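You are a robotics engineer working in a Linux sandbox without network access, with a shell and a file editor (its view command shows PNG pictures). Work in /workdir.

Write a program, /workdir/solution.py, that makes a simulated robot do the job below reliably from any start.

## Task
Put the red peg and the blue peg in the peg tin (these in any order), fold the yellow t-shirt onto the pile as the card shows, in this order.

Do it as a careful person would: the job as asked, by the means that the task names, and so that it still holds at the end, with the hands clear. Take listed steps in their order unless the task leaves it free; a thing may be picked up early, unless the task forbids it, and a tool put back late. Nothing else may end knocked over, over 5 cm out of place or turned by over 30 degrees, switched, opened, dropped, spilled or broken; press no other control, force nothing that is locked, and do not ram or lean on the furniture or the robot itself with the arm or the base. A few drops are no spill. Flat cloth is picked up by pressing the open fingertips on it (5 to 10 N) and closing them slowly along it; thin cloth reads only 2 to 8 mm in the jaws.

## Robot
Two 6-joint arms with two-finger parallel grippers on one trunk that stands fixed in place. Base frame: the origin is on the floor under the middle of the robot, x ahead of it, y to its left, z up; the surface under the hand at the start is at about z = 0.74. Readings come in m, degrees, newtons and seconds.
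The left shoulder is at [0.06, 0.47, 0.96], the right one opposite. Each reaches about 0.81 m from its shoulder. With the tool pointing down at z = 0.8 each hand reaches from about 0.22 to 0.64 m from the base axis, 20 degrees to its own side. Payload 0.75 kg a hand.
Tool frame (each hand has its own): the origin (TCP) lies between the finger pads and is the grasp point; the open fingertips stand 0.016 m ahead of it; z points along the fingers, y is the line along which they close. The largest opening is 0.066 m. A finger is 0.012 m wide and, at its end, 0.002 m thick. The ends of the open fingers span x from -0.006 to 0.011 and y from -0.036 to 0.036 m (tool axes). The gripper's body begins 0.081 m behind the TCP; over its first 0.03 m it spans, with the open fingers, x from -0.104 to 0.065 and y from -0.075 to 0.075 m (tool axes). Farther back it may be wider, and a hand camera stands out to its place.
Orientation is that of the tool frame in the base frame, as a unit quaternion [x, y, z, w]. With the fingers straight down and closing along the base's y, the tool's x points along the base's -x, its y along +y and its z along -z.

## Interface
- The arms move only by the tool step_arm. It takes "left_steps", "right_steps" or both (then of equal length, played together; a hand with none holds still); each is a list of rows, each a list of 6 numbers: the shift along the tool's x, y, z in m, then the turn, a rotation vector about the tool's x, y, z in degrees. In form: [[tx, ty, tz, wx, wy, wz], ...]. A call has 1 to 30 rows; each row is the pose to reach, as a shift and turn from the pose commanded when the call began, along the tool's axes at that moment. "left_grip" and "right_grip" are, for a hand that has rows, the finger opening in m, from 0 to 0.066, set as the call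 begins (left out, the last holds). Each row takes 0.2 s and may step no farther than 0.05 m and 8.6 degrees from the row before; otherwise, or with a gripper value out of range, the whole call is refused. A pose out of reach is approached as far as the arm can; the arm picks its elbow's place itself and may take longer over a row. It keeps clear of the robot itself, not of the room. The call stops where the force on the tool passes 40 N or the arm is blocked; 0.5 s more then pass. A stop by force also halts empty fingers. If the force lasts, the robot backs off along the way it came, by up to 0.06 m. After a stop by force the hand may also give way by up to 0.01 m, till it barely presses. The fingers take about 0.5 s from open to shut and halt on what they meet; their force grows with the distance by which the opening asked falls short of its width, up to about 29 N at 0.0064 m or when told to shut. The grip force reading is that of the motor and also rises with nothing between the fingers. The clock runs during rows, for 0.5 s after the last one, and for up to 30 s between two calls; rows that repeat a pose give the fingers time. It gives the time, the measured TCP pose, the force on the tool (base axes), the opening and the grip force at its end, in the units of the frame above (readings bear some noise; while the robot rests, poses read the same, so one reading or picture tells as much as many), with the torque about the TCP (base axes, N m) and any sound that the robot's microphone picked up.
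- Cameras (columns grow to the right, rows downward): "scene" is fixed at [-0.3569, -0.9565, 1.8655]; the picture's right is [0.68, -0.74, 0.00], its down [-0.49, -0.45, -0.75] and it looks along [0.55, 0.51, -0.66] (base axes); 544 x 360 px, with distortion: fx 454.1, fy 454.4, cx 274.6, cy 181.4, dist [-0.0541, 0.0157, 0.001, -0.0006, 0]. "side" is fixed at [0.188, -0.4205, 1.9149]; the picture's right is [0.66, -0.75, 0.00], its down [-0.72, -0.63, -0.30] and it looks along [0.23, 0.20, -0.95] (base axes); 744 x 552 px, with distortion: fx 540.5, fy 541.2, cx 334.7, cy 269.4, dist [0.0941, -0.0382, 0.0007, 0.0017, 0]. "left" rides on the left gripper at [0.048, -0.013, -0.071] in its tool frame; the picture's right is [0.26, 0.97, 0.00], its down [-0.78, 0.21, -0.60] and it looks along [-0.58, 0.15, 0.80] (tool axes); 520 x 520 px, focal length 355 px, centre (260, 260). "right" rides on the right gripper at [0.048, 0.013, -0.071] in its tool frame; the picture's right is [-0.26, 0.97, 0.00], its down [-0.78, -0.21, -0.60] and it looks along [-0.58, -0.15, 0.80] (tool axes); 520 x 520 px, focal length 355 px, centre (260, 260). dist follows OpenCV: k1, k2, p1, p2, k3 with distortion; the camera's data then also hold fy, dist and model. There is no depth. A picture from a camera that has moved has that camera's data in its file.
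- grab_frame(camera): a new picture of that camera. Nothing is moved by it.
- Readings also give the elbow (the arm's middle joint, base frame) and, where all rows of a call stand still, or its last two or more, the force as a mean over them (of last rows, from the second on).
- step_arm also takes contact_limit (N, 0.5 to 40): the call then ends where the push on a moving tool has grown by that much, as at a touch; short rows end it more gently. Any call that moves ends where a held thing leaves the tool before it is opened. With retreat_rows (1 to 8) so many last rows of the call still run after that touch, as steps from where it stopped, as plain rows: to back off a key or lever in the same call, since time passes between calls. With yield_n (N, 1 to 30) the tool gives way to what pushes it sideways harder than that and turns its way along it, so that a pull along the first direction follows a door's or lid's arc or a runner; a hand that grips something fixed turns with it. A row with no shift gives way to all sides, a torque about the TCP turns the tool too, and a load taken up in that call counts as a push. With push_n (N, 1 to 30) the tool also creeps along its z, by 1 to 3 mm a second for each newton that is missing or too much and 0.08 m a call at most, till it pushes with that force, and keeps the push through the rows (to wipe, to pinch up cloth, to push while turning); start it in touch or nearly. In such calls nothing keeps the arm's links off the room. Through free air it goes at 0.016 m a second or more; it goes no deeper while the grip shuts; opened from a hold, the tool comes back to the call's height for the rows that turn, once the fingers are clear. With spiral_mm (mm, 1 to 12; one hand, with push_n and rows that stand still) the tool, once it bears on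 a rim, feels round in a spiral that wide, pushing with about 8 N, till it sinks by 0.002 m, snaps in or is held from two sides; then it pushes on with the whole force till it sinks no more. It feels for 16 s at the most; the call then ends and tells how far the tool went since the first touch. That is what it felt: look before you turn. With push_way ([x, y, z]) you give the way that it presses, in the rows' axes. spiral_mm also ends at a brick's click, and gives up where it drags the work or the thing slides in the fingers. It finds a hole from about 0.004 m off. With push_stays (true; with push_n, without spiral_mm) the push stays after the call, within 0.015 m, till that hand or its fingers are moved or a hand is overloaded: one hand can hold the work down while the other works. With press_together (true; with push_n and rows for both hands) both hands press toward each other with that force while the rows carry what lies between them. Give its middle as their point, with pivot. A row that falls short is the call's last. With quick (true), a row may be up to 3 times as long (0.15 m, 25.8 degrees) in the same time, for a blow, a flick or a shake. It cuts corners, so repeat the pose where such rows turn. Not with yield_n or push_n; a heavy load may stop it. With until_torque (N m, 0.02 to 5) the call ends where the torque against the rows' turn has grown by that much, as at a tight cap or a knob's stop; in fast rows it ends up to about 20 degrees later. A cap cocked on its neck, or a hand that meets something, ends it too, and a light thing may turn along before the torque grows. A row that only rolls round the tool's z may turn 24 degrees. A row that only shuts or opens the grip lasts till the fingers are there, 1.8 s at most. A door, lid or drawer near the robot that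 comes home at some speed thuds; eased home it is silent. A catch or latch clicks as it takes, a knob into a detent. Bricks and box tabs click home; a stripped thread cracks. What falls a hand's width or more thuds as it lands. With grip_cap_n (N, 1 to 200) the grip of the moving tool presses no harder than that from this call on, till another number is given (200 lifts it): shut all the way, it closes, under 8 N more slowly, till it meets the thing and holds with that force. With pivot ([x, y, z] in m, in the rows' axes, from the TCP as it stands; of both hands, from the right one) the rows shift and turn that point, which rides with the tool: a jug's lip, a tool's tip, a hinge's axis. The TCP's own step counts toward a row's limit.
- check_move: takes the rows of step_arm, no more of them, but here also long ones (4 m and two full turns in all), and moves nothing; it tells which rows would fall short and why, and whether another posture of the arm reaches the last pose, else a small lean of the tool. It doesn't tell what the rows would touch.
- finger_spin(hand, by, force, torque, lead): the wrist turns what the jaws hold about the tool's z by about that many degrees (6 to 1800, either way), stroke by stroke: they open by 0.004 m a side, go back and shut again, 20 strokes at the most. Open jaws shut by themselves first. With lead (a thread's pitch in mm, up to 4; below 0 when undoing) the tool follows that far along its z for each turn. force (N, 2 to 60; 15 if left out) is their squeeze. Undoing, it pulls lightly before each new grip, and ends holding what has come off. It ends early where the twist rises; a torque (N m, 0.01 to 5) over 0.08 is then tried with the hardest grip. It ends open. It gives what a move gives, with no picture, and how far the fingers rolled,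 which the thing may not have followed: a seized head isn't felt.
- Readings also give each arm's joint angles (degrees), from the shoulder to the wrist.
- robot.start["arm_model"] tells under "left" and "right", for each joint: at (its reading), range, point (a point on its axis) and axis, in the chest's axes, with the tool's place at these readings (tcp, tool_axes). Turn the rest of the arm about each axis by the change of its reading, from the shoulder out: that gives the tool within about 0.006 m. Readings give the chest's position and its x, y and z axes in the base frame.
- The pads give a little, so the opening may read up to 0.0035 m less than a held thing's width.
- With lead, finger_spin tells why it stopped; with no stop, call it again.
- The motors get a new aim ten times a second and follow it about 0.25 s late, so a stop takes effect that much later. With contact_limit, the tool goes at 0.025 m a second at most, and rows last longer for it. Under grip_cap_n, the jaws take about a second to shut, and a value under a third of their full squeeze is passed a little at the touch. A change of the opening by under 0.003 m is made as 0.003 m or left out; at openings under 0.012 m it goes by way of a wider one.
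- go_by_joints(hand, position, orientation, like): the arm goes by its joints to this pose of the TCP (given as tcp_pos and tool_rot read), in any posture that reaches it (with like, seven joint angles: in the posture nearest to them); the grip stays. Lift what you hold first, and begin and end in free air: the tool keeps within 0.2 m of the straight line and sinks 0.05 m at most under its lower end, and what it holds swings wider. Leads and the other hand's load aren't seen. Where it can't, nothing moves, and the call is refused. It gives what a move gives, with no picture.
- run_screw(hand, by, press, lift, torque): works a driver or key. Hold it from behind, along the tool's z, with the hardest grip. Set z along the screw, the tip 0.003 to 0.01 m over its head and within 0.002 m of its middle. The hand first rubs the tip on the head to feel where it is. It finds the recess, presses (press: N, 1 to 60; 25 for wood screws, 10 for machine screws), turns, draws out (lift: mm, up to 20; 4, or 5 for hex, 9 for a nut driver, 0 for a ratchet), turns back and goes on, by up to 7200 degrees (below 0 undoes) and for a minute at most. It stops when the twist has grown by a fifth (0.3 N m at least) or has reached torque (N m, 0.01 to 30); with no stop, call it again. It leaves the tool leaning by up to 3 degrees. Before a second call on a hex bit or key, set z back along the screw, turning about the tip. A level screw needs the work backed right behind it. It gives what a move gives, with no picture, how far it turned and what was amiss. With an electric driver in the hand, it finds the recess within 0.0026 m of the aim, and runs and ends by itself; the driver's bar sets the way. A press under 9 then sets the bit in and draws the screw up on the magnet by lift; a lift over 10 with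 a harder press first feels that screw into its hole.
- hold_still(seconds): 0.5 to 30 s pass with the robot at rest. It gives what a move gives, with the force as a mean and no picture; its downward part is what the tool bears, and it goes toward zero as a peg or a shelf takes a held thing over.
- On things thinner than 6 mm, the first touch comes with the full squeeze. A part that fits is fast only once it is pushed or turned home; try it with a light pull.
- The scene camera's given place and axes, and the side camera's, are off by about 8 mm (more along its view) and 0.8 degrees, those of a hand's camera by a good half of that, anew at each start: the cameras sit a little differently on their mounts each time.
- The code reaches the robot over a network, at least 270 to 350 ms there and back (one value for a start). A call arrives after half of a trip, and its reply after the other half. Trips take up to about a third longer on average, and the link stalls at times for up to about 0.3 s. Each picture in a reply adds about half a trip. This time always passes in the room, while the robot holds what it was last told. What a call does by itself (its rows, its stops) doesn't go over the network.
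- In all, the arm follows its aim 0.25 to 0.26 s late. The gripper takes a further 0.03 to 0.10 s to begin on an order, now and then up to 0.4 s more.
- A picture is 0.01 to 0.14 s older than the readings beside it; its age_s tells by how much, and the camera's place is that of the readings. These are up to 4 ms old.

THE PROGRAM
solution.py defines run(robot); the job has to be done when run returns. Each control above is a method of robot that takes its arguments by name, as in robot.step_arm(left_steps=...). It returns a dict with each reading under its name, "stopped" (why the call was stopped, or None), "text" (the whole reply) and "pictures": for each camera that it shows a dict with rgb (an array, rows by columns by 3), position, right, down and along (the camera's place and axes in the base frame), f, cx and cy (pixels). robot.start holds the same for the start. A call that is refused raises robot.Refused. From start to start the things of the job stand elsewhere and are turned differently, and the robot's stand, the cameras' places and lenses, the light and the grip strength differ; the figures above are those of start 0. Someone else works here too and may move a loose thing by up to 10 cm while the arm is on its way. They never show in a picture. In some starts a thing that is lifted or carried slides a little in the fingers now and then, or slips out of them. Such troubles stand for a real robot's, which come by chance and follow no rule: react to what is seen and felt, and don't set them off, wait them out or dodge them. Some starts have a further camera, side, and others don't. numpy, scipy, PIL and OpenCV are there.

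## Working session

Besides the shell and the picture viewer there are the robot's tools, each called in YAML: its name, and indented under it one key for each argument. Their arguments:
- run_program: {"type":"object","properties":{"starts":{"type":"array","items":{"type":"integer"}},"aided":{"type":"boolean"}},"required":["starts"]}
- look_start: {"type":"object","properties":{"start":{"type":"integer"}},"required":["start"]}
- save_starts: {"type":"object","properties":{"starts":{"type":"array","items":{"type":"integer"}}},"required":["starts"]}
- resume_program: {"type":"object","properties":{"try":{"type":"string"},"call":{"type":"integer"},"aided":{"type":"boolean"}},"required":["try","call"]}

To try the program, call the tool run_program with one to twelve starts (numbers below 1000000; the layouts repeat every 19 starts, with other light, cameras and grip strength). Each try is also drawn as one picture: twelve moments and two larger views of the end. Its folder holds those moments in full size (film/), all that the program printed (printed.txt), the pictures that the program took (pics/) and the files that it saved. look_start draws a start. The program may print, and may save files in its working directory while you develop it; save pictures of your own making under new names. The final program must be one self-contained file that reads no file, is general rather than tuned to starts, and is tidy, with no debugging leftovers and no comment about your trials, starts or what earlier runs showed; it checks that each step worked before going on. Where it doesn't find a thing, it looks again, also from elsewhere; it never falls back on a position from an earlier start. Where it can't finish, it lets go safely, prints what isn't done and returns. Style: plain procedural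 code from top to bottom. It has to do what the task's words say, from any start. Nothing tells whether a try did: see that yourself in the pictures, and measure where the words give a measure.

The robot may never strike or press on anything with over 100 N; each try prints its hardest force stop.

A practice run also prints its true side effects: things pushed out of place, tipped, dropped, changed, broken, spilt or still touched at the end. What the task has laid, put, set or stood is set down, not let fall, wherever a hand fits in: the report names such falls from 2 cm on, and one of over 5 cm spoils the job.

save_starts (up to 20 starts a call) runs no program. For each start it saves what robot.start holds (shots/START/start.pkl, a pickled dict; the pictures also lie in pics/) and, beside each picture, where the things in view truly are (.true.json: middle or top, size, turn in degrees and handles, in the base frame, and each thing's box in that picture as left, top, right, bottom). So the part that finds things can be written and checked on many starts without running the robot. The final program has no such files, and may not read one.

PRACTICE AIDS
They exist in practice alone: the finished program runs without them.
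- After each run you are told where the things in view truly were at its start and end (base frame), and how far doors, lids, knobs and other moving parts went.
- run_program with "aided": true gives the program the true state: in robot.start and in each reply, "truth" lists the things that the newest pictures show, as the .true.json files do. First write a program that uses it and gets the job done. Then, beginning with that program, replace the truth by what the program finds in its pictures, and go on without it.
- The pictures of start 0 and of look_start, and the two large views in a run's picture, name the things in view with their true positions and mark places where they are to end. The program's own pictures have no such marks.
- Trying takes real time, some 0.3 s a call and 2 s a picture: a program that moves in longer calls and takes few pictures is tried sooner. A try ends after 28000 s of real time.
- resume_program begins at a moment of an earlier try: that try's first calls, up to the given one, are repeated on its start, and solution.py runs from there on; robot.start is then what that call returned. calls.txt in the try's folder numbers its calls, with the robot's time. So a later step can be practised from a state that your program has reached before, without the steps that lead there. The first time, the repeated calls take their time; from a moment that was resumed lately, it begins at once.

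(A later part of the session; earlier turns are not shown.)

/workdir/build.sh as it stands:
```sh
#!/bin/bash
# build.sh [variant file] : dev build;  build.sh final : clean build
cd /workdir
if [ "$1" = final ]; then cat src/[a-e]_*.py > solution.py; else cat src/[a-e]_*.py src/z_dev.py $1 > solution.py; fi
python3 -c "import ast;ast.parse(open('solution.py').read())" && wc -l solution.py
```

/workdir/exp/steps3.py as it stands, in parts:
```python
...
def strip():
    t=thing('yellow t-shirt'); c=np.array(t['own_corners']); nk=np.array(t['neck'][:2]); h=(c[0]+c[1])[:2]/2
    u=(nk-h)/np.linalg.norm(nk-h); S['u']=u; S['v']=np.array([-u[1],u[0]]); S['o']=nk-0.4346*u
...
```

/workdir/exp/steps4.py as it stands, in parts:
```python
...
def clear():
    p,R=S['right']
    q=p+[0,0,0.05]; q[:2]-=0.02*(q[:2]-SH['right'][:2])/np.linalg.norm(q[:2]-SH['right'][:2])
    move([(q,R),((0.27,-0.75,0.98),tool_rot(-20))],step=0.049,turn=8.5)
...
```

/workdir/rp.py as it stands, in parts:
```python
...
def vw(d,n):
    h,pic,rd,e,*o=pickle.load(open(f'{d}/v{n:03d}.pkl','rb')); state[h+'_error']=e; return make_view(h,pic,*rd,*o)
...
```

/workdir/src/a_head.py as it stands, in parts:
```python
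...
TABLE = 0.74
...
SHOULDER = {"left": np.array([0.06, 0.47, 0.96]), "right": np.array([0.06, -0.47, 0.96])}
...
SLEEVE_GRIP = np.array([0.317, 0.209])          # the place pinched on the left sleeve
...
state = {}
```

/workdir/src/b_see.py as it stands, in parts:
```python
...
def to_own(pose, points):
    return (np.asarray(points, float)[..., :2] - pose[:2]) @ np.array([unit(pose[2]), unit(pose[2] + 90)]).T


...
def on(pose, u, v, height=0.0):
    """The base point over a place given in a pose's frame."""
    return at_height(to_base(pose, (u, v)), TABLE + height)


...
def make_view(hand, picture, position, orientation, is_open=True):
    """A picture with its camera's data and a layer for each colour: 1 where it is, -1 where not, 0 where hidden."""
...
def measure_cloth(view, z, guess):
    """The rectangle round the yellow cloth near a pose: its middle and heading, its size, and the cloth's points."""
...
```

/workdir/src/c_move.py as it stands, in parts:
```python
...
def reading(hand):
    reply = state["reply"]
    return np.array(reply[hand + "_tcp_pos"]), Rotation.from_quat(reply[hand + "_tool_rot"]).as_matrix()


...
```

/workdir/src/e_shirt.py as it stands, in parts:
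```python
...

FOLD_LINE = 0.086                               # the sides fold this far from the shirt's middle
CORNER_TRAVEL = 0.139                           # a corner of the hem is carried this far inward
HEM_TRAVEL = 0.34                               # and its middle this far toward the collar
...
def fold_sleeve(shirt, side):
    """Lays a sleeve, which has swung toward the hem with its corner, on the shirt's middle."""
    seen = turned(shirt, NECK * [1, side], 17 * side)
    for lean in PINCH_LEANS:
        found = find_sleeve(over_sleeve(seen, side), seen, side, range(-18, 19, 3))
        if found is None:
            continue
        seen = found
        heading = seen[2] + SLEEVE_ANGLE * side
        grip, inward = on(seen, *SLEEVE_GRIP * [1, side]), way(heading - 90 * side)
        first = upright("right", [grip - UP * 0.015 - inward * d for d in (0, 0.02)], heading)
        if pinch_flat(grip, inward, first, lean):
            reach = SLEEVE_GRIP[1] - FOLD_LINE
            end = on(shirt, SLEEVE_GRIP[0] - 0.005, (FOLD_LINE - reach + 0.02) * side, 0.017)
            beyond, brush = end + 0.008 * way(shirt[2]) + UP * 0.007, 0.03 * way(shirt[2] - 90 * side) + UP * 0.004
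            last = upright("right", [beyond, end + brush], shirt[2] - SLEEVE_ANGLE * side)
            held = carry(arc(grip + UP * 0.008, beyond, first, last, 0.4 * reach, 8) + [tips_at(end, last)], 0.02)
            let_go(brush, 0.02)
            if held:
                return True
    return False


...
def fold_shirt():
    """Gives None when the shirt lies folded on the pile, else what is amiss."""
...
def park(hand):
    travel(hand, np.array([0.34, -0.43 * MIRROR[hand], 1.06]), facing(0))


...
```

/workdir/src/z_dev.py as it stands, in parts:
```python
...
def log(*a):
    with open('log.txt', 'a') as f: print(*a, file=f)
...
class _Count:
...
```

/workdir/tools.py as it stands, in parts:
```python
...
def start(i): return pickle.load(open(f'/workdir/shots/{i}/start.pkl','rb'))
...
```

View /workdir/v/a.png

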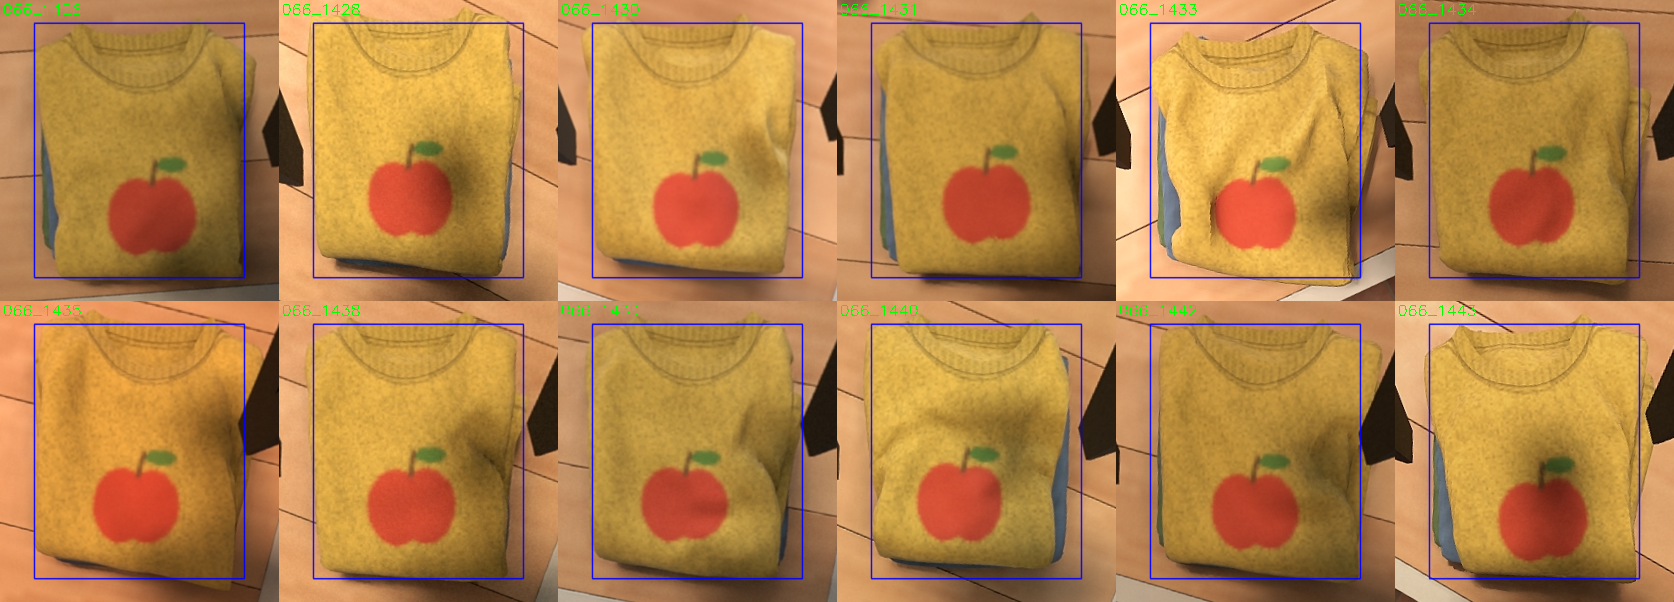

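```bash
cd /workdir; cat st.py; python3 st.py 066 1426 1435 1442 1433 1443 1434
```

```text
import glob,cv2,sys,numpy as np
rows=[]
for k in sys.argv[2:]:
    d=f'runs/{sys.argv[1]}_start{k}'
    fs=sorted(glob.glob(d+'/o*strip.png'))+sorted(glob.glob(d+'/o*packet.png'))[:1]+sorted(glob.glob(d+'/o*packet.png'))[-1:]+sorted(glob.glob(d+'/o*final.png'))[:1]
    ims=[cv2.imread(f) for f in fs]; ims=[cv2.resize(i,(int(i.shape[1]*280/i.shape[0]),280)) for i in ims]
    r=np.hstack(ims); cv2.putText(r,str(k),(4,18),0,0.6,(255,255,255),2); rows.append(r)
if len(rows)%2: rows.append(rows[0]*0)
cv2.imwrite('v/a.png',np.vstack([np.hstack(rows[i:i+2]) for i in range(0,len(rows),2)]))
```

View /workdir/v/a.png

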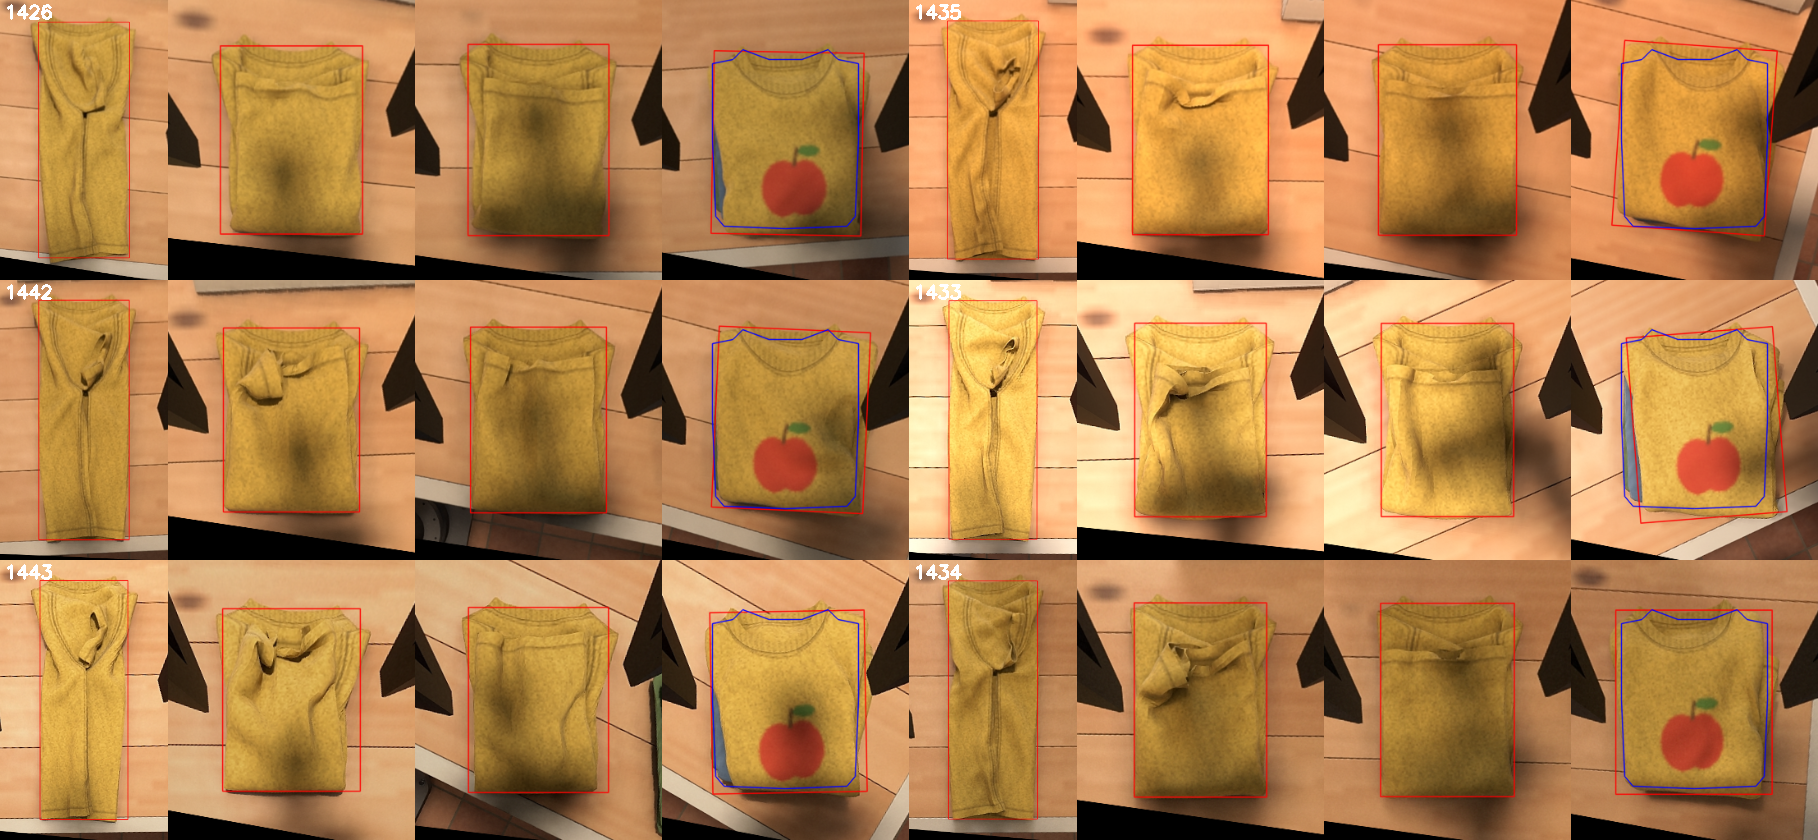

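```bash
cd /workdir; ls var *.py; grep -n "SLEEVE_GRIP\|SLEEVE_ANGLE\|^NECK\|^SHIRT\|^FOLDED" -A1 src/a_head.py src/b_see.py | head -40
```

```text
apex.py
cstat.py
fin.py
fin2.py
fl.py
fl2.py
ks.py
os_.py
pf.py
pg.py
pr.py
pt.py
rp.py
rs.py
sh.py
sh2.py
show.py
show2.py
solution.py
st.py
sv.py
t1.py
t10.py
t11.py
t12.py
t13.py
t14.py
t15.py
t16.py
t17.py
t18.py
t19.py
t2.py
t20.py
t21.py
t22.py
t23.py
t24.py
t25.py
t26.py
t27.py
t28.py
t29.py
t3.py
t30.py
t31.py
t32.py
t33.py
t34.py
t35.py
t36.py
t4.py
t5.py
t50.py
t51.py
t52.py
t53.py
t54.py
t55.py
t6.py
t7.py
t8.py
t9.py
tools.py

var:
common.py
count1241
count1308
count1366
e_shirt_063fix.py
e_shirt_064.py
fix.py
fix2.py
fix3.py
fix4.py
good27.py
good52.py
pin1.py
resume.py
so1.py
so2.py
tr.py
tug.py
turn.py
v1.py
v10.py
v11.py
v12.py
v2.py
v3.py
v4.py
v5.py
v6.py
v7.py
v8.py
v9.py
src/a_head.py:23:SHIRT = np.array(HALF_SHIRT + [(u, -v) for u, v in HALF_SHIRT[-2::-1]])
src/a_head.py:24:NECK = np.array([0.44, 0.06])                   # the left end of the collar
src/a_head.py:25:SLEEVE_GRIP = np.array([0.317, 0.209])          # the place pinched on the left sleeve
src/a_head.py:26:SLEEVE_ANGLE = 27.3
src/a_head.py-27-HALF_FOLDED = [(-0.108, 0.0), (-0.105, 0.075), (-0.093, 0.085), (0.0, 0.089), (0.093, 0.089), (0.098, 0.064),
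--
src/a_head.py:29:FOLDED = np.array(HALF_FOLDED + [(u, -v) for u, v in HALF_FOLDED[:0:-1]])
src/a_head.py-30-HALF_TIN = [(0.07, 0.029), (0.064, 0.035), (-0.064, 0.035), (-0.07, 0.029)]
--
src/b_see.py:234:    fits = [search_outline(view, "yellow", SHIRT, TABLE + 0.002, turned(shirt, SLEEVE_GRIP * [1, side], angle), 0.05, [0], 0.002)
src/b_see.py-235-            for angle in turns]
```

```bash
cd /workdir; cat rp.py; cat > wp.py <<'E'
# wp.py RUN... : width profile of the strips (left/right half widths at shoulder, armpit, middle, hem)
import sys
from rp import *
out={}
for a in sys.argv[1:]:
  for d in sorted(glob.glob(f'runs/{a}*')):
    fs=sorted(glob.glob(d+'/o*strip.png'))
    if not fs: continue
    T=open(d+'/log.txt').read(); L=T.split('\n'); l=[l for l in L if 'measure_cloth' in l and '0.7460' in l][0]
    n=int(re.search(r'#(\d+)',l).group(1)); p=np.array([float(x) for x in re.search(r'\[(.*?)\]',l).group(1).split()])
    state.clear()
    for f in sorted(glob.glob(d+'/v*.pkl')):
        if pickle.load(open(f,'rb'))[0]=='right' and int(f[-7:-4])<n and (int(f[-7:-4])<6 or int(f[-7:-4])>n-60): vw(d,int(f[-7:-4]))
    r=measure_cloth(vw(d,n),TABLE+0.006,p); q=to_own(r[0],r[2]); top_=r[1][0]/2
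    def w(a,b):
        m=(q[:,0]<top_-a)&(q[:,0]>top_-b); bins=np.round(q[m,0]/0.004).astype(int); v=q[m,1]
        return np.array([(v[bins==k].max(),-v[bins==k].min()) for k in np.unique(bins) if (bins==k).sum()>20])
    sh=w(0,0.06).max(0); wa=np.median(w(0.11,0.16),0); mi=np.median(w(0.19,0.25),0); he=np.median(w(0.37,0.41),0)
    var=re.search('VAR (.*)',T); var=var.group(1) if var else ''
    row=np.array([*sh,*wa,*mi,*he])*1000; out.setdefault(var,[]).append(row)
    print(d[5:],var,'shoulder',row[:2].round(),'waist',row[2:4].round(),'mid',row[4:6].round(),'hem',row[6:].round())
for k,v in out.items(): print(k,np.mean(v,0).round(),np.std(v,0).round())
E
python3 wp.py 066; python3 wp.py 063 058 | tail -1
```

```text
# replay helper: views from a run folder
import glob,re,pickle,json,numpy as np,cv2
from tools import sheet,save,loadpic
exec(''.join(open(f).read() for f in sorted(glob.glob('/workdir/src/[a-e]_*.py'))))
np.set_printoptions(precision=3,suppress=True,linewidth=170)
def vw(d,n):
    h,pic,rd,e,*o=pickle.load(open(f'{d}/v{n:03d}.pkl','rb')); state[h+'_error']=e; return make_view(h,pic,*rd,*o)
def top(view,pose,reach,z,step=0.001,outl=(),layer=None):
    pts,own=plane(pose,reach,step); im=sample(view,'rgb',pts,z).copy()
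    if layer:
        m=(sample(view,layer,pts,z)>0).astype(np.uint8); cs,_=cv2.findContours(m,cv2.RETR_LIST,cv2.CHAIN_APPROX_NONE); cv2.drawContours(im,cs,-1,(255,0,255),1)
    for o,c in outl:
        q=(to_own(np.array(pose),o)-own[0,0])/step; cv2.polylines(im,[np.round(q[:,::-1]*16).astype(np.int32)],True,c,1,cv2.LINE_AA,shift=4)
    return np.ascontiguousarray(im[::-1,::-1])
066_start1426  shoulder [93. 91.] waist [78. 75.] mid [79. 74.] hem [64. 77.]
066_start1428  shoulder [87. 90.] waist [85. 82.] mid [82. 76.] hem [63. 81.]
066_start1430  shoulder [89. 95.] waist [84. 80.] mid [78. 74.] hem [61. 79.]
066_start1431  shoulder [89. 89.] waist [72. 79.] mid [78. 77.] hem [70. 75.]
066_start1433  shoulder [91. 89.] waist [73. 79.] mid [78. 78.] hem [70. 71.]
066_start1434  shoulder [89. 88.] waist [71. 81.] mid [78. 80.] hem [74. 72.]
066_start1435  shoulder [90. 91.] waist [76. 81.] mid [81. 80.] hem [69. 78.]
066_start1438  shoulder [82. 92.] waist [81. 81.] mid [81. 79.] hem [70. 68.]
066_start1439  shoulder [82. 94.] waist [80. 76.] mid [81. 79.] hem [74. 69.]
066_start1440  shoulder [83. 94.] waist [79. 69.] mid [81. 68.] hem [60. 77.]
066_start1442  shoulder [93. 90.] waist [77. 79.] mid [80. 80.] hem [68. 73.]
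066_start1443  shoulder [94. 93.] waist [66. 71.] mid [72. 76.] hem [67. 68.]
 [89. 91. 77. 78. 79. 77. 67. 74.] [4. 2. 5. 4. 3. 3. 4. 4.]
 [86. 89. 78. 78. 79. 77. 69. 75.] [6. 3. 5. 3. 3. 4. 6. 5.]
```

```bash
cd /workdir; cp src/e_shirt.py var/e_shirt_066.py; grep -n FOLD_LINE src/*.py; python3 - <<'E'
s=open('src/e_shirt.py').read()
s=s.replace("FOLD_LINE = 0.086                               # the sides fold this far from the shirt's middle\n","SLEEVE_END = np.array([0.312, -0.017])          # the pinched place of the left sleeve is laid here\n")
s=s.replace("""            reach = SLEEVE_GRIP[1] - FOLD_LINE
            end = on(shirt, SLEEVE_GRIP[0] - 0.005, (FOLD_LINE - reach + 0.02) * side, 0.017)
""","""            end = on(shirt, *SLEEVE_END * [1, side], 0.017)
""").replace("first, last, 0.4 * reach, 8)","first, last, 0.049, 8)")
open('src/e_shirt.py','w').write(s)
E
cat > var/so3.py <<'E'
def run(robot):
    global SLEEVE_END
    robot = _Count(robot)
    state.clear(); state.update(robot=robot, reply=robot.start)
    for hand in SHOULDER:
        state[hand] = reading(hand)
        make_view(hand, robot.start["pictures"][hand], *reading(hand))
    A = K in (1426, 1433, 1442, 1440, 1434, 1430)
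    SLEEVE_END = np.array([0.302, -0.007] if A else [0.292, -0.001])
    log('VAR', 'A' if A else 'B')
    park('left')
    print(A, fold_shirt())
E
./build.sh var/so3.py
```

```text
src/e_shirt.py:5:FOLD_LINE = 0.086                               # the sides fold this far from the shirt's middle
src/e_shirt.py:192:            reach = SLEEVE_GRIP[1] - FOLD_LINE
src/e_shirt.py:193:            end = on(shirt, SLEEVE_GRIP[0] - 0.005, (FOLD_LINE - reach + 0.02) * side, 0.017)
1237 solution.py
```

run_program:
  starts: [1426,1433,1442,1440,1434,1430,1435,1443,1431,1438,1423,1338]
  aided: true

```text
start 1426: the program ran to its end; ended at 223 s after 133 calls; force stops 0; side effects: none; picture: runs/067_start1426/film.png
truly, at the start (base frame, m): red peg middle [0.322, 0.294, 0.748], turned -81.0 degrees; wash tin top [0.445, 0.22, 0.744], turned -90.0 degrees; blue peg middle [0.41, 0.106, 0.748], turned 21.0 degrees; yellow t-shirt middle [0.481, -0.129, 0.742], its own corners (two of the hem, then the upper outer ends) [[0.259, -0.308, 0.742], [0.241, 0.025, 0.742], [0.583, 0.129, 0.743], [0.609, -0.376, 0.743]], the middle of its top edge [0.684, -0.119, 0.742], 100% lying open; peg tin middle [0.445, 0.22, 0.757], turned -90.0 degrees
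truly, at the end (base frame, m): red peg middle [0.322, 0.294, 0.748], turned -81.0 degrees; wash tin top [0.445, 0.22, 0.744], turned -90.0 degrees; blue peg middle [0.41, 0.106, 0.748], turned 21.0 degrees; yellow t-shirt middle [0.413, -0.226, 0.754], its own corners (two of the hem, then the upper outer ends) [[0.412, -0.292, 0.752], [0.44, -0.309, 0.752], [0.373, -0.255, 0.758], [0.455, -0.277, 0.745]], the middle of its top edge [0.398, -0.358, 0.742], 26% lying open; folded blue t-shirt middle [0.393, -0.514, 0.771], turned -94.0 degrees; peg tin middle [0.445, 0.22, 0.757], turned -90.0 degrees; folded green t-shirt middle [0.403, -0.515, 0.75], turned -97.0 degrees
True the t-shirt's hem is not folded up

start 1433: the program ran to its end; ended at 234 s after 141 calls; force stops 0; side effects: none; picture: runs/067_start1433/film.png
truly, at the start (base frame, m): red peg middle [0.464, 0.157, 0.748], turned 82.0 degrees; wash tin top [0.352, 0.241, 0.744], turned -9.0 degrees; blue peg middle [0.302, 0.011, 0.748], turned -4.0 degrees; yellow t-shirt middle [0.481, -0.23, 0.742], its own corners (two of the hem, then the upper outer ends) [[0.259, -0.408, 0.742], [0.241, -0.076, 0.742], [0.583, 0.028, 0.743], [0.609, -0.476, 0.743]], the middle of its top edge [0.684, -0.219, 0.742], 100% lying open; peg tin middle [0.352, 0.241, 0.757], turned -9.0 degrees
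truly, at the end (base frame, m): red peg middle [0.464, 0.157, 0.748], turned 82.0 degrees; wash tin top [0.352, 0.241, 0.744], turned -9.0 degrees; blue peg middle [0.302, 0.011, 0.748], turned -4.0 degrees; yellow t-shirt middle [0.389, -0.597, 0.794], its own corners (two of the hem, then the upper outer ends) [[0.45, -0.641, 0.789], [0.438, -0.645, 0.792], [0.459, -0.572, 0.794], [0.4, -0.658, 0.796]], the middle of its top edge [0.505, -0.649, 0.782], 30% lying open; folded blue t-shirt middle [0.397, -0.605, 0.771], turned -116.0 degrees; folded green t-shirt middle [0.406, -0.601, 0.75], turned -119.0 degrees; peg tin middle [0.352, 0.241, 0.757], turned -9.0 degrees
True None

start 1442: the program ran to its end; ended at 246 s after 149 calls; force stops 0; side effects: none; picture: runs/067_start1442/film.png
truly, at the start (base frame, m): red peg middle [0.328, 0.06, 0.748], turned -82.0 degrees; wash tin top [0.495, 0.12, 0.744], turned -90.0 degrees; blue peg middle [0.392, 0.129, 0.748], turned 123.0 degrees; yellow t-shirt middle [0.531, -0.23, 0.742], its own corners (two of the hem, then the upper outer ends) [[0.309, -0.408, 0.742], [0.291, -0.076, 0.742], [0.633, 0.028, 0.743], [0.659, -0.476, 0.743]], the middle of its top edge [0.734, -0.219, 0.742], 100% lying open; peg tin middle [0.495, 0.12, 0.757], turned -90.0 degrees; folded blue t-shirt middle [0.455, -0.606, 0.771], turned -76.0 degrees; folded green t-shirt middle [0.465, -0.594, 0.75], turned -78.0 degrees
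truly, at the end (base frame, m): red peg middle [0.328, 0.06, 0.748], turned -82.0 degrees; wash tin top [0.495, 0.12, 0.744], turned -90.0 degrees; blue peg middle [0.392, 0.129, 0.748], turned 123.0 degrees; yellow t-shirt middle [0.44, -0.601, 0.791], its own corners (two of the hem, then the upper outer ends) [[0.528, -0.653, 0.789], [0.544, -0.639, 0.799], [0.476, -0.565, 0.787], [0.43, -0.515, 0.758]], the middle of its top edge [0.55, -0.567, 0.784], 29% lying open; folded blue t-shirt middle [0.456, -0.608, 0.771], turned -76.0 degrees; folded green t-shirt middle [0.466, -0.595, 0.75], turned -78.0 degrees
True the folded t-shirt does not lie square on the pile

start 1440: the program ran to its end; ended at 244 s after 156 calls; force stops 0; side effects: none; picture: runs/067_start1440/film.png
truly, at the start (base frame, m): red peg middle [0.292, 0.034, 0.748], turned 126.0 degrees; wash tin top [0.445, 0.17, 0.744], turned -90.0 degrees; blue peg middle [0.298, 0.289, 0.748], turned -153.0 degrees; yellow t-shirt middle [0.481, -0.18, 0.742], its own corners (two of the hem, then the upper outer ends) [[0.259, -0.358, 0.742], [0.241, -0.026, 0.742], [0.583, 0.078, 0.743], [0.609, -0.426, 0.743]], the middle of its top edge [0.684, -0.169, 0.742], 100% lying open; peg tin middle [0.445, 0.17, 0.757], turned -90.0 degrees
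truly, at the end (base frame, m): red peg middle [0.292, 0.034, 0.748], turned 126.0 degrees; wash tin top [0.445, 0.17, 0.744], turned -90.0 degrees; blue peg middle [0.298, 0.289, 0.748], turned -153.0 degrees; yellow t-shirt middle [0.48, -0.571, 0.791], its own corners (two of the hem, then the upper outer ends) [[0.53, -0.489, 0.788], [0.551, -0.554, 0.791], [0.52, -0.52, 0.79], [0.505, -0.486, 0.786]], the middle of its top edge [0.597, -0.539, 0.783], 31% lying open; folded blue t-shirt middle [0.506, -0.595, 0.771], turned -64.0 degrees; folded green t-shirt middle [0.508, -0.574, 0.75], turned -69.0 degrees; peg tin middle [0.445, 0.17, 0.757], turned -90.0 degrees
True the folded t-shirt does not lie square on the pile

start 1434: the program ran to its end; ended at 229 s after 132 calls; force stops 0; side effects: none; picture: runs/067_start1434/film.png
truly, at the start (base frame, m): red peg middle [0.388, 0.013, 0.748], turned 99.0 degrees; wash tin top [0.495, 0.02, 0.744], turned -90.0 degrees; blue peg middle [0.402, 0.18, 0.748], turned -90.0 degrees; yellow t-shirt middle [0.531, -0.33, 0.742], its own corners (two of the hem, then the upper outer ends) [[0.309, -0.508, 0.742], [0.291, -0.176, 0.742], [0.633, -0.072, 0.743], [0.659, -0.576, 0.743]], the middle of its top edge [0.734, -0.319, 0.742], 100% lying open; peg tin middle [0.495, 0.02, 0.757], turned -90.0 degrees
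truly, at the end (base frame, m): red peg middle [0.388, 0.013, 0.748], turned 99.0 degrees; wash tin top [0.495, 0.02, 0.744], turned -90.0 degrees; blue peg middle [0.402, 0.18, 0.748], turned -90.0 degrees; yellow t-shirt middle [0.507, -0.732, 0.792], its own corners (two of the hem, then the upper outer ends) [[0.59, -0.717, 0.79], [0.588, -0.761, 0.789], [0.559, -0.688, 0.791], [0.568, -0.673, 0.794]], the middle of its top edge [0.618, -0.706, 0.783], 30% lying open; folded blue t-shirt middle [0.525, -0.759, 0.771], turned -86.0 degrees; folded green t-shirt middle [0.535, -0.748, 0.75], turned -89.0 degrees
True None

start 1430: the program ran to its end; ended at 240 s after 148 calls; force stops 0; side effects: none; picture: runs/067_start1430/film.png
truly, at the start (base frame, m): red peg middle [0.276, 0.146, 0.748], turned -151.0 degrees; wash tin top [0.395, 0.02, 0.744], turned -90.0 degrees; blue peg middle [0.255, -0.077, 0.748], turned 26.0 degrees; yellow t-shirt middle [0.431, -0.33, 0.742], its own corners (two of the hem, then the upper outer ends) [[0.209, -0.508, 0.742], [0.191, -0.176, 0.742], [0.533, -0.072, 0.743], [0.559, -0.576, 0.743]], the middle of its top edge [0.634, -0.319, 0.742], 100% lying open; peg tin middle [0.395, 0.02, 0.757], turned -90.0 degrees
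truly, at the end (base frame, m): red peg middle [0.276, 0.146, 0.748], turned -151.0 degrees; wash tin top [0.395, 0.02, 0.744], turned -90.0 degrees; blue peg middle [0.255, -0.077, 0.748], turned 26.0 degrees; yellow t-shirt middle [0.355, -0.733, 0.795], its own corners (two of the hem, then the upper outer ends) [[0.422, -0.641, 0.789], [0.434, -0.73, 0.789], [0.383, -0.672, 0.793], [0.405, -0.771, 0.796]], the middle of its top edge [0.466, -0.687, 0.783], 29% lying open; folded blue t-shirt middle [0.369, -0.742, 0.771], turned -72.0 degrees; folded green t-shirt middle [0.377, -0.727, 0.75], turned -75.0 degrees
True None

start 1435: the program ran to its end; ended at 241 s after 140 calls; force stops 0; side effects: none; picture: runs/067_start1435/film.png
truly, at the start (base frame, m): red peg middle [0.363, 0.332, 0.748], turned -107.0 degrees; wash tin top [0.445, 0.17, 0.744], turned -90.0 degrees; blue peg middle [0.348, 0.129, 0.748], turned -96.0 degrees; yellow t-shirt middle [0.481, -0.179, 0.742], its own corners (two of the hem, then the upper outer ends) [[0.259, -0.358, 0.742], [0.241, -0.025, 0.742], [0.583, 0.079, 0.743], [0.609, -0.426, 0.743]], the middle of its top edge [0.684, -0.169, 0.742], 100% lying open; peg tin middle [0.445, 0.17, 0.757], turned -90.0 degrees
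truly, at the end (base frame, m): red peg middle [0.363, 0.332, 0.748], turned -107.0 degrees; wash tin top [0.445, 0.17, 0.744], turned -90.0 degrees; blue peg middle [0.348, 0.129, 0.748], turned -96.0 degrees; yellow t-shirt middle [0.469, -0.621, 0.794], its own corners (two of the hem, then the upper outer ends) [[0.539, -0.529, 0.791], [0.557, -0.633, 0.792], [0.492, -0.582, 0.786], [0.519, -0.646, 0.798]], the middle of its top edge [0.587, -0.581, 0.783], 30% lying open; folded blue t-shirt middle [0.481, -0.613, 0.771], turned -77.0 degrees; folded green t-shirt middle [0.492, -0.6, 0.75], turned -79.0 degrees; folding card middle [0.793, -0.503, 0.873], turned -92.0 degrees; peg tin middle [0.445, 0.17, 0.757], turned -90.0 degrees
False None

start 1443: the program ran to its end; ended at 244 s after 146 calls; force stops 1, the hardest at 40 N; side effects: none; picture: runs/067_start1443/film.png
truly, at the start (base frame, m): red peg middle [0.46, 0.207, 0.748], turned 180.0 degrees; wash tin top [0.545, 0.07, 0.744], turned -90.0 degrees; blue peg middle [0.437, 0.078, 0.748], turned 42.0 degrees; yellow t-shirt middle [0.581, -0.279, 0.742], its own corners (two of the hem, then the upper outer ends) [[0.359, -0.458, 0.742], [0.341, -0.125, 0.742], [0.683, -0.021, 0.743], [0.709, -0.525, 0.743]], the middle of its top edge [0.784, -0.269, 0.742], 100% lying open; peg tin middle [0.545, 0.07, 0.757], turned -90.0 degrees
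truly, at the end (base frame, m): red peg middle [0.46, 0.207, 0.748], turned 180.0 degrees; wash tin top [0.545, 0.07, 0.744], turned -90.0 degrees; blue peg middle [0.437, 0.078, 0.748], turned 42.0 degrees; yellow t-shirt middle [0.501, -0.679, 0.795], its own corners (two of the hem, then the upper outer ends) [[0.584, -0.646, 0.79], [0.586, -0.647, 0.795], [0.52, -0.628, 0.792], [0.54, -0.698, 0.799]], the middle of its top edge [0.6, -0.614, 0.783], 27% lying open; folded blue t-shirt middle [0.509, -0.67, 0.771], turned -61.0 degrees; folded green t-shirt middle [0.515, -0.665, 0.75], turned -64.0 degrees
False None

start 1431: the program ran to its end; ended at 250 s after 146 calls; force stops 0; side effects: none; picture: runs/067_start1431/film.png
truly, at the start (base frame, m): red peg middle [0.369, 0.117, 0.748], turned -80.0 degrees; wash tin top [0.455, 0.08, 0.744], turned 83.0 degrees; blue peg middle [0.317, 0.175, 0.748], turned -79.0 degrees; yellow t-shirt middle [0.531, -0.28, 0.742], its own corners (two of the hem, then the upper outer ends) [[0.309, -0.458, 0.742], [0.291, -0.126, 0.742], [0.633, -0.022, 0.743], [0.659, -0.526, 0.743]], the middle of its top edge [0.734, -0.269, 0.742], 100% lying open; peg tin middle [0.455, 0.08, 0.757], turned 83.0 degrees
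truly, at the end (base frame, m): red peg middle [0.369, 0.117, 0.748], turned -80.0 degrees; wash tin top [0.455, 0.08, 0.744], turned 83.0 degrees; blue peg middle [0.317, 0.175, 0.748], turned -79.0 degrees; yellow t-shirt middle [0.534, -0.69, 0.795], its own corners (two of the hem, then the upper outer ends) [[0.613, -0.641, 0.79], [0.617, -0.7, 0.79], [0.575, -0.659, 0.787], [0.554, -0.658, 0.79]], the middle of its top edge [0.656, -0.683, 0.783], 30% lying open; folded blue t-shirt middle [0.547, -0.697, 0.771], turned -84.0 degrees; folded green t-shirt middle [0.557, -0.683, 0.75], turned -87.0 degrees
False None

start 1438: the program ran to its end; ended at 246 s after 141 calls; force stops 1, the hardest at 40 N; side effects: none; picture: runs/067_start1438/film.png
truly, at the start (base frame, m): red peg middle [0.308, 0.075, 0.748], turned 177.0 degrees; wash tin top [0.445, 0.07, 0.744], turned -90.0 degrees; blue peg middle [0.368, -0.081, 0.748], turned -5.0 degrees; yellow t-shirt middle [0.481, -0.28, 0.742], its own corners (two of the hem, then the upper outer ends) [[0.259, -0.458, 0.742], [0.241, -0.126, 0.742], [0.583, -0.022, 0.743], [0.609, -0.526, 0.743]], the middle of its top edge [0.684, -0.269, 0.742], 100% lying open; peg tin middle [0.445, 0.07, 0.757], turned -90.0 degrees
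truly, at the end (base frame, m): red peg middle [0.308, 0.075, 0.748], turned 177.0 degrees; wash tin top [0.445, 0.07, 0.744], turned -90.0 degrees; blue peg middle [0.368, -0.081, 0.748], turned -5.0 degrees; yellow t-shirt middle [0.464, -0.701, 0.795], its own corners (two of the hem, then the upper outer ends) [[0.515, -0.592, 0.79], [0.539, -0.683, 0.79], [0.49, -0.645, 0.787], [0.513, -0.694, 0.794]], the middle of its top edge [0.564, -0.65, 0.783], 28% lying open; folded blue t-shirt middle [0.48, -0.703, 0.771], turned -70.0 degrees; folded green t-shirt middle [0.488, -0.694, 0.75], turned -73.0 degrees; folding card middle [0.828, -0.569, 0.873], turned -90.0 degrees
False None

start 1423: the program ran to its end; ended at 262 s after 163 calls; force stops 0; side effects: none; picture: runs/067_start1423/film.png
truly, at the start (base frame, m): red peg middle [0.328, 0.06, 0.748], turned -82.0 degrees; wash tin top [0.495, 0.12, 0.744], turned -90.0 degrees; blue peg middle [0.392, 0.129, 0.748], turned 123.0 degrees; yellow t-shirt middle [0.531, -0.229, 0.742], its own corners (two of the hem, then the upper outer ends) [[0.309, -0.408, 0.742], [0.291, -0.075, 0.742], [0.633, 0.029, 0.743], [0.659, -0.475, 0.743]], the middle of its top edge [0.734, -0.219, 0.742], 100% lying open; peg tin middle [0.495, 0.12, 0.757], turned -90.0 degrees
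truly, at the end (base frame, m): red peg middle [0.328, 0.06, 0.748], turned -82.0 degrees; wash tin top [0.495, 0.12, 0.744], turned -90.0 degrees; blue peg middle [0.392, 0.129, 0.748], turned 123.0 degrees; yellow t-shirt middle [0.426, -0.609, 0.793], its own corners (two of the hem, then the upper outer ends) [[0.527, -0.629, 0.791], [0.54, -0.621, 0.792], [0.47, -0.596, 0.79], [0.449, -0.551, 0.783]], the middle of its top edge [0.517, -0.544, 0.788], 28% lying open; folded blue t-shirt middle [0.457, -0.607, 0.771], turned -76.0 degrees; folded green t-shirt middle [0.466, -0.595, 0.75], turned -78.0 degrees
False None

start 1338: the program ran to its end; ended at 225 s after 139 calls; force stops 0; side effects: none; picture: runs/067_start1338/film.png
truly, at the start (base frame, m): red peg middle [0.464, 0.157, 0.748], turned 82.0 degrees; wash tin top [0.352, 0.241, 0.744], turned -9.0 degrees; blue peg middle [0.302, 0.011, 0.748], turned -4.0 degrees; yellow t-shirt middle [0.481, -0.23, 0.742], its own corners (two of the hem, then the upper outer ends) [[0.259, -0.408, 0.742], [0.241, -0.076, 0.742], [0.583, 0.028, 0.743], [0.609, -0.476, 0.743]], the middle of its top edge [0.684, -0.219, 0.742], 100% lying open; peg tin middle [0.352, 0.241, 0.757], turned -9.0 degrees
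truly, at the end (base frame, m): red peg middle [0.464, 0.157, 0.748], turned 82.0 degrees; wash tin top [0.352, 0.241, 0.744], turned -9.0 degrees; blue peg middle [0.302, 0.011, 0.748], turned -4.0 degrees; yellow t-shirt middle [0.376, -0.601, 0.796], its own corners (two of the hem, then the upper outer ends) [[0.425, -0.649, 0.789], [0.435, -0.645, 0.796], [0.429, -0.594, 0.791], [0.385, -0.652, 0.796]], the middle of its top edge [0.497, -0.642, 0.783], 29% lying open; folded blue t-shirt middle [0.397, -0.605, 0.771], turned -116.0 degrees; folded green t-shirt middle [0.406, -0.601, 0.75], turned -119.0 degrees; peg tin middle [0.352, 0.241, 0.757], turned -9.0 degrees
False None
```

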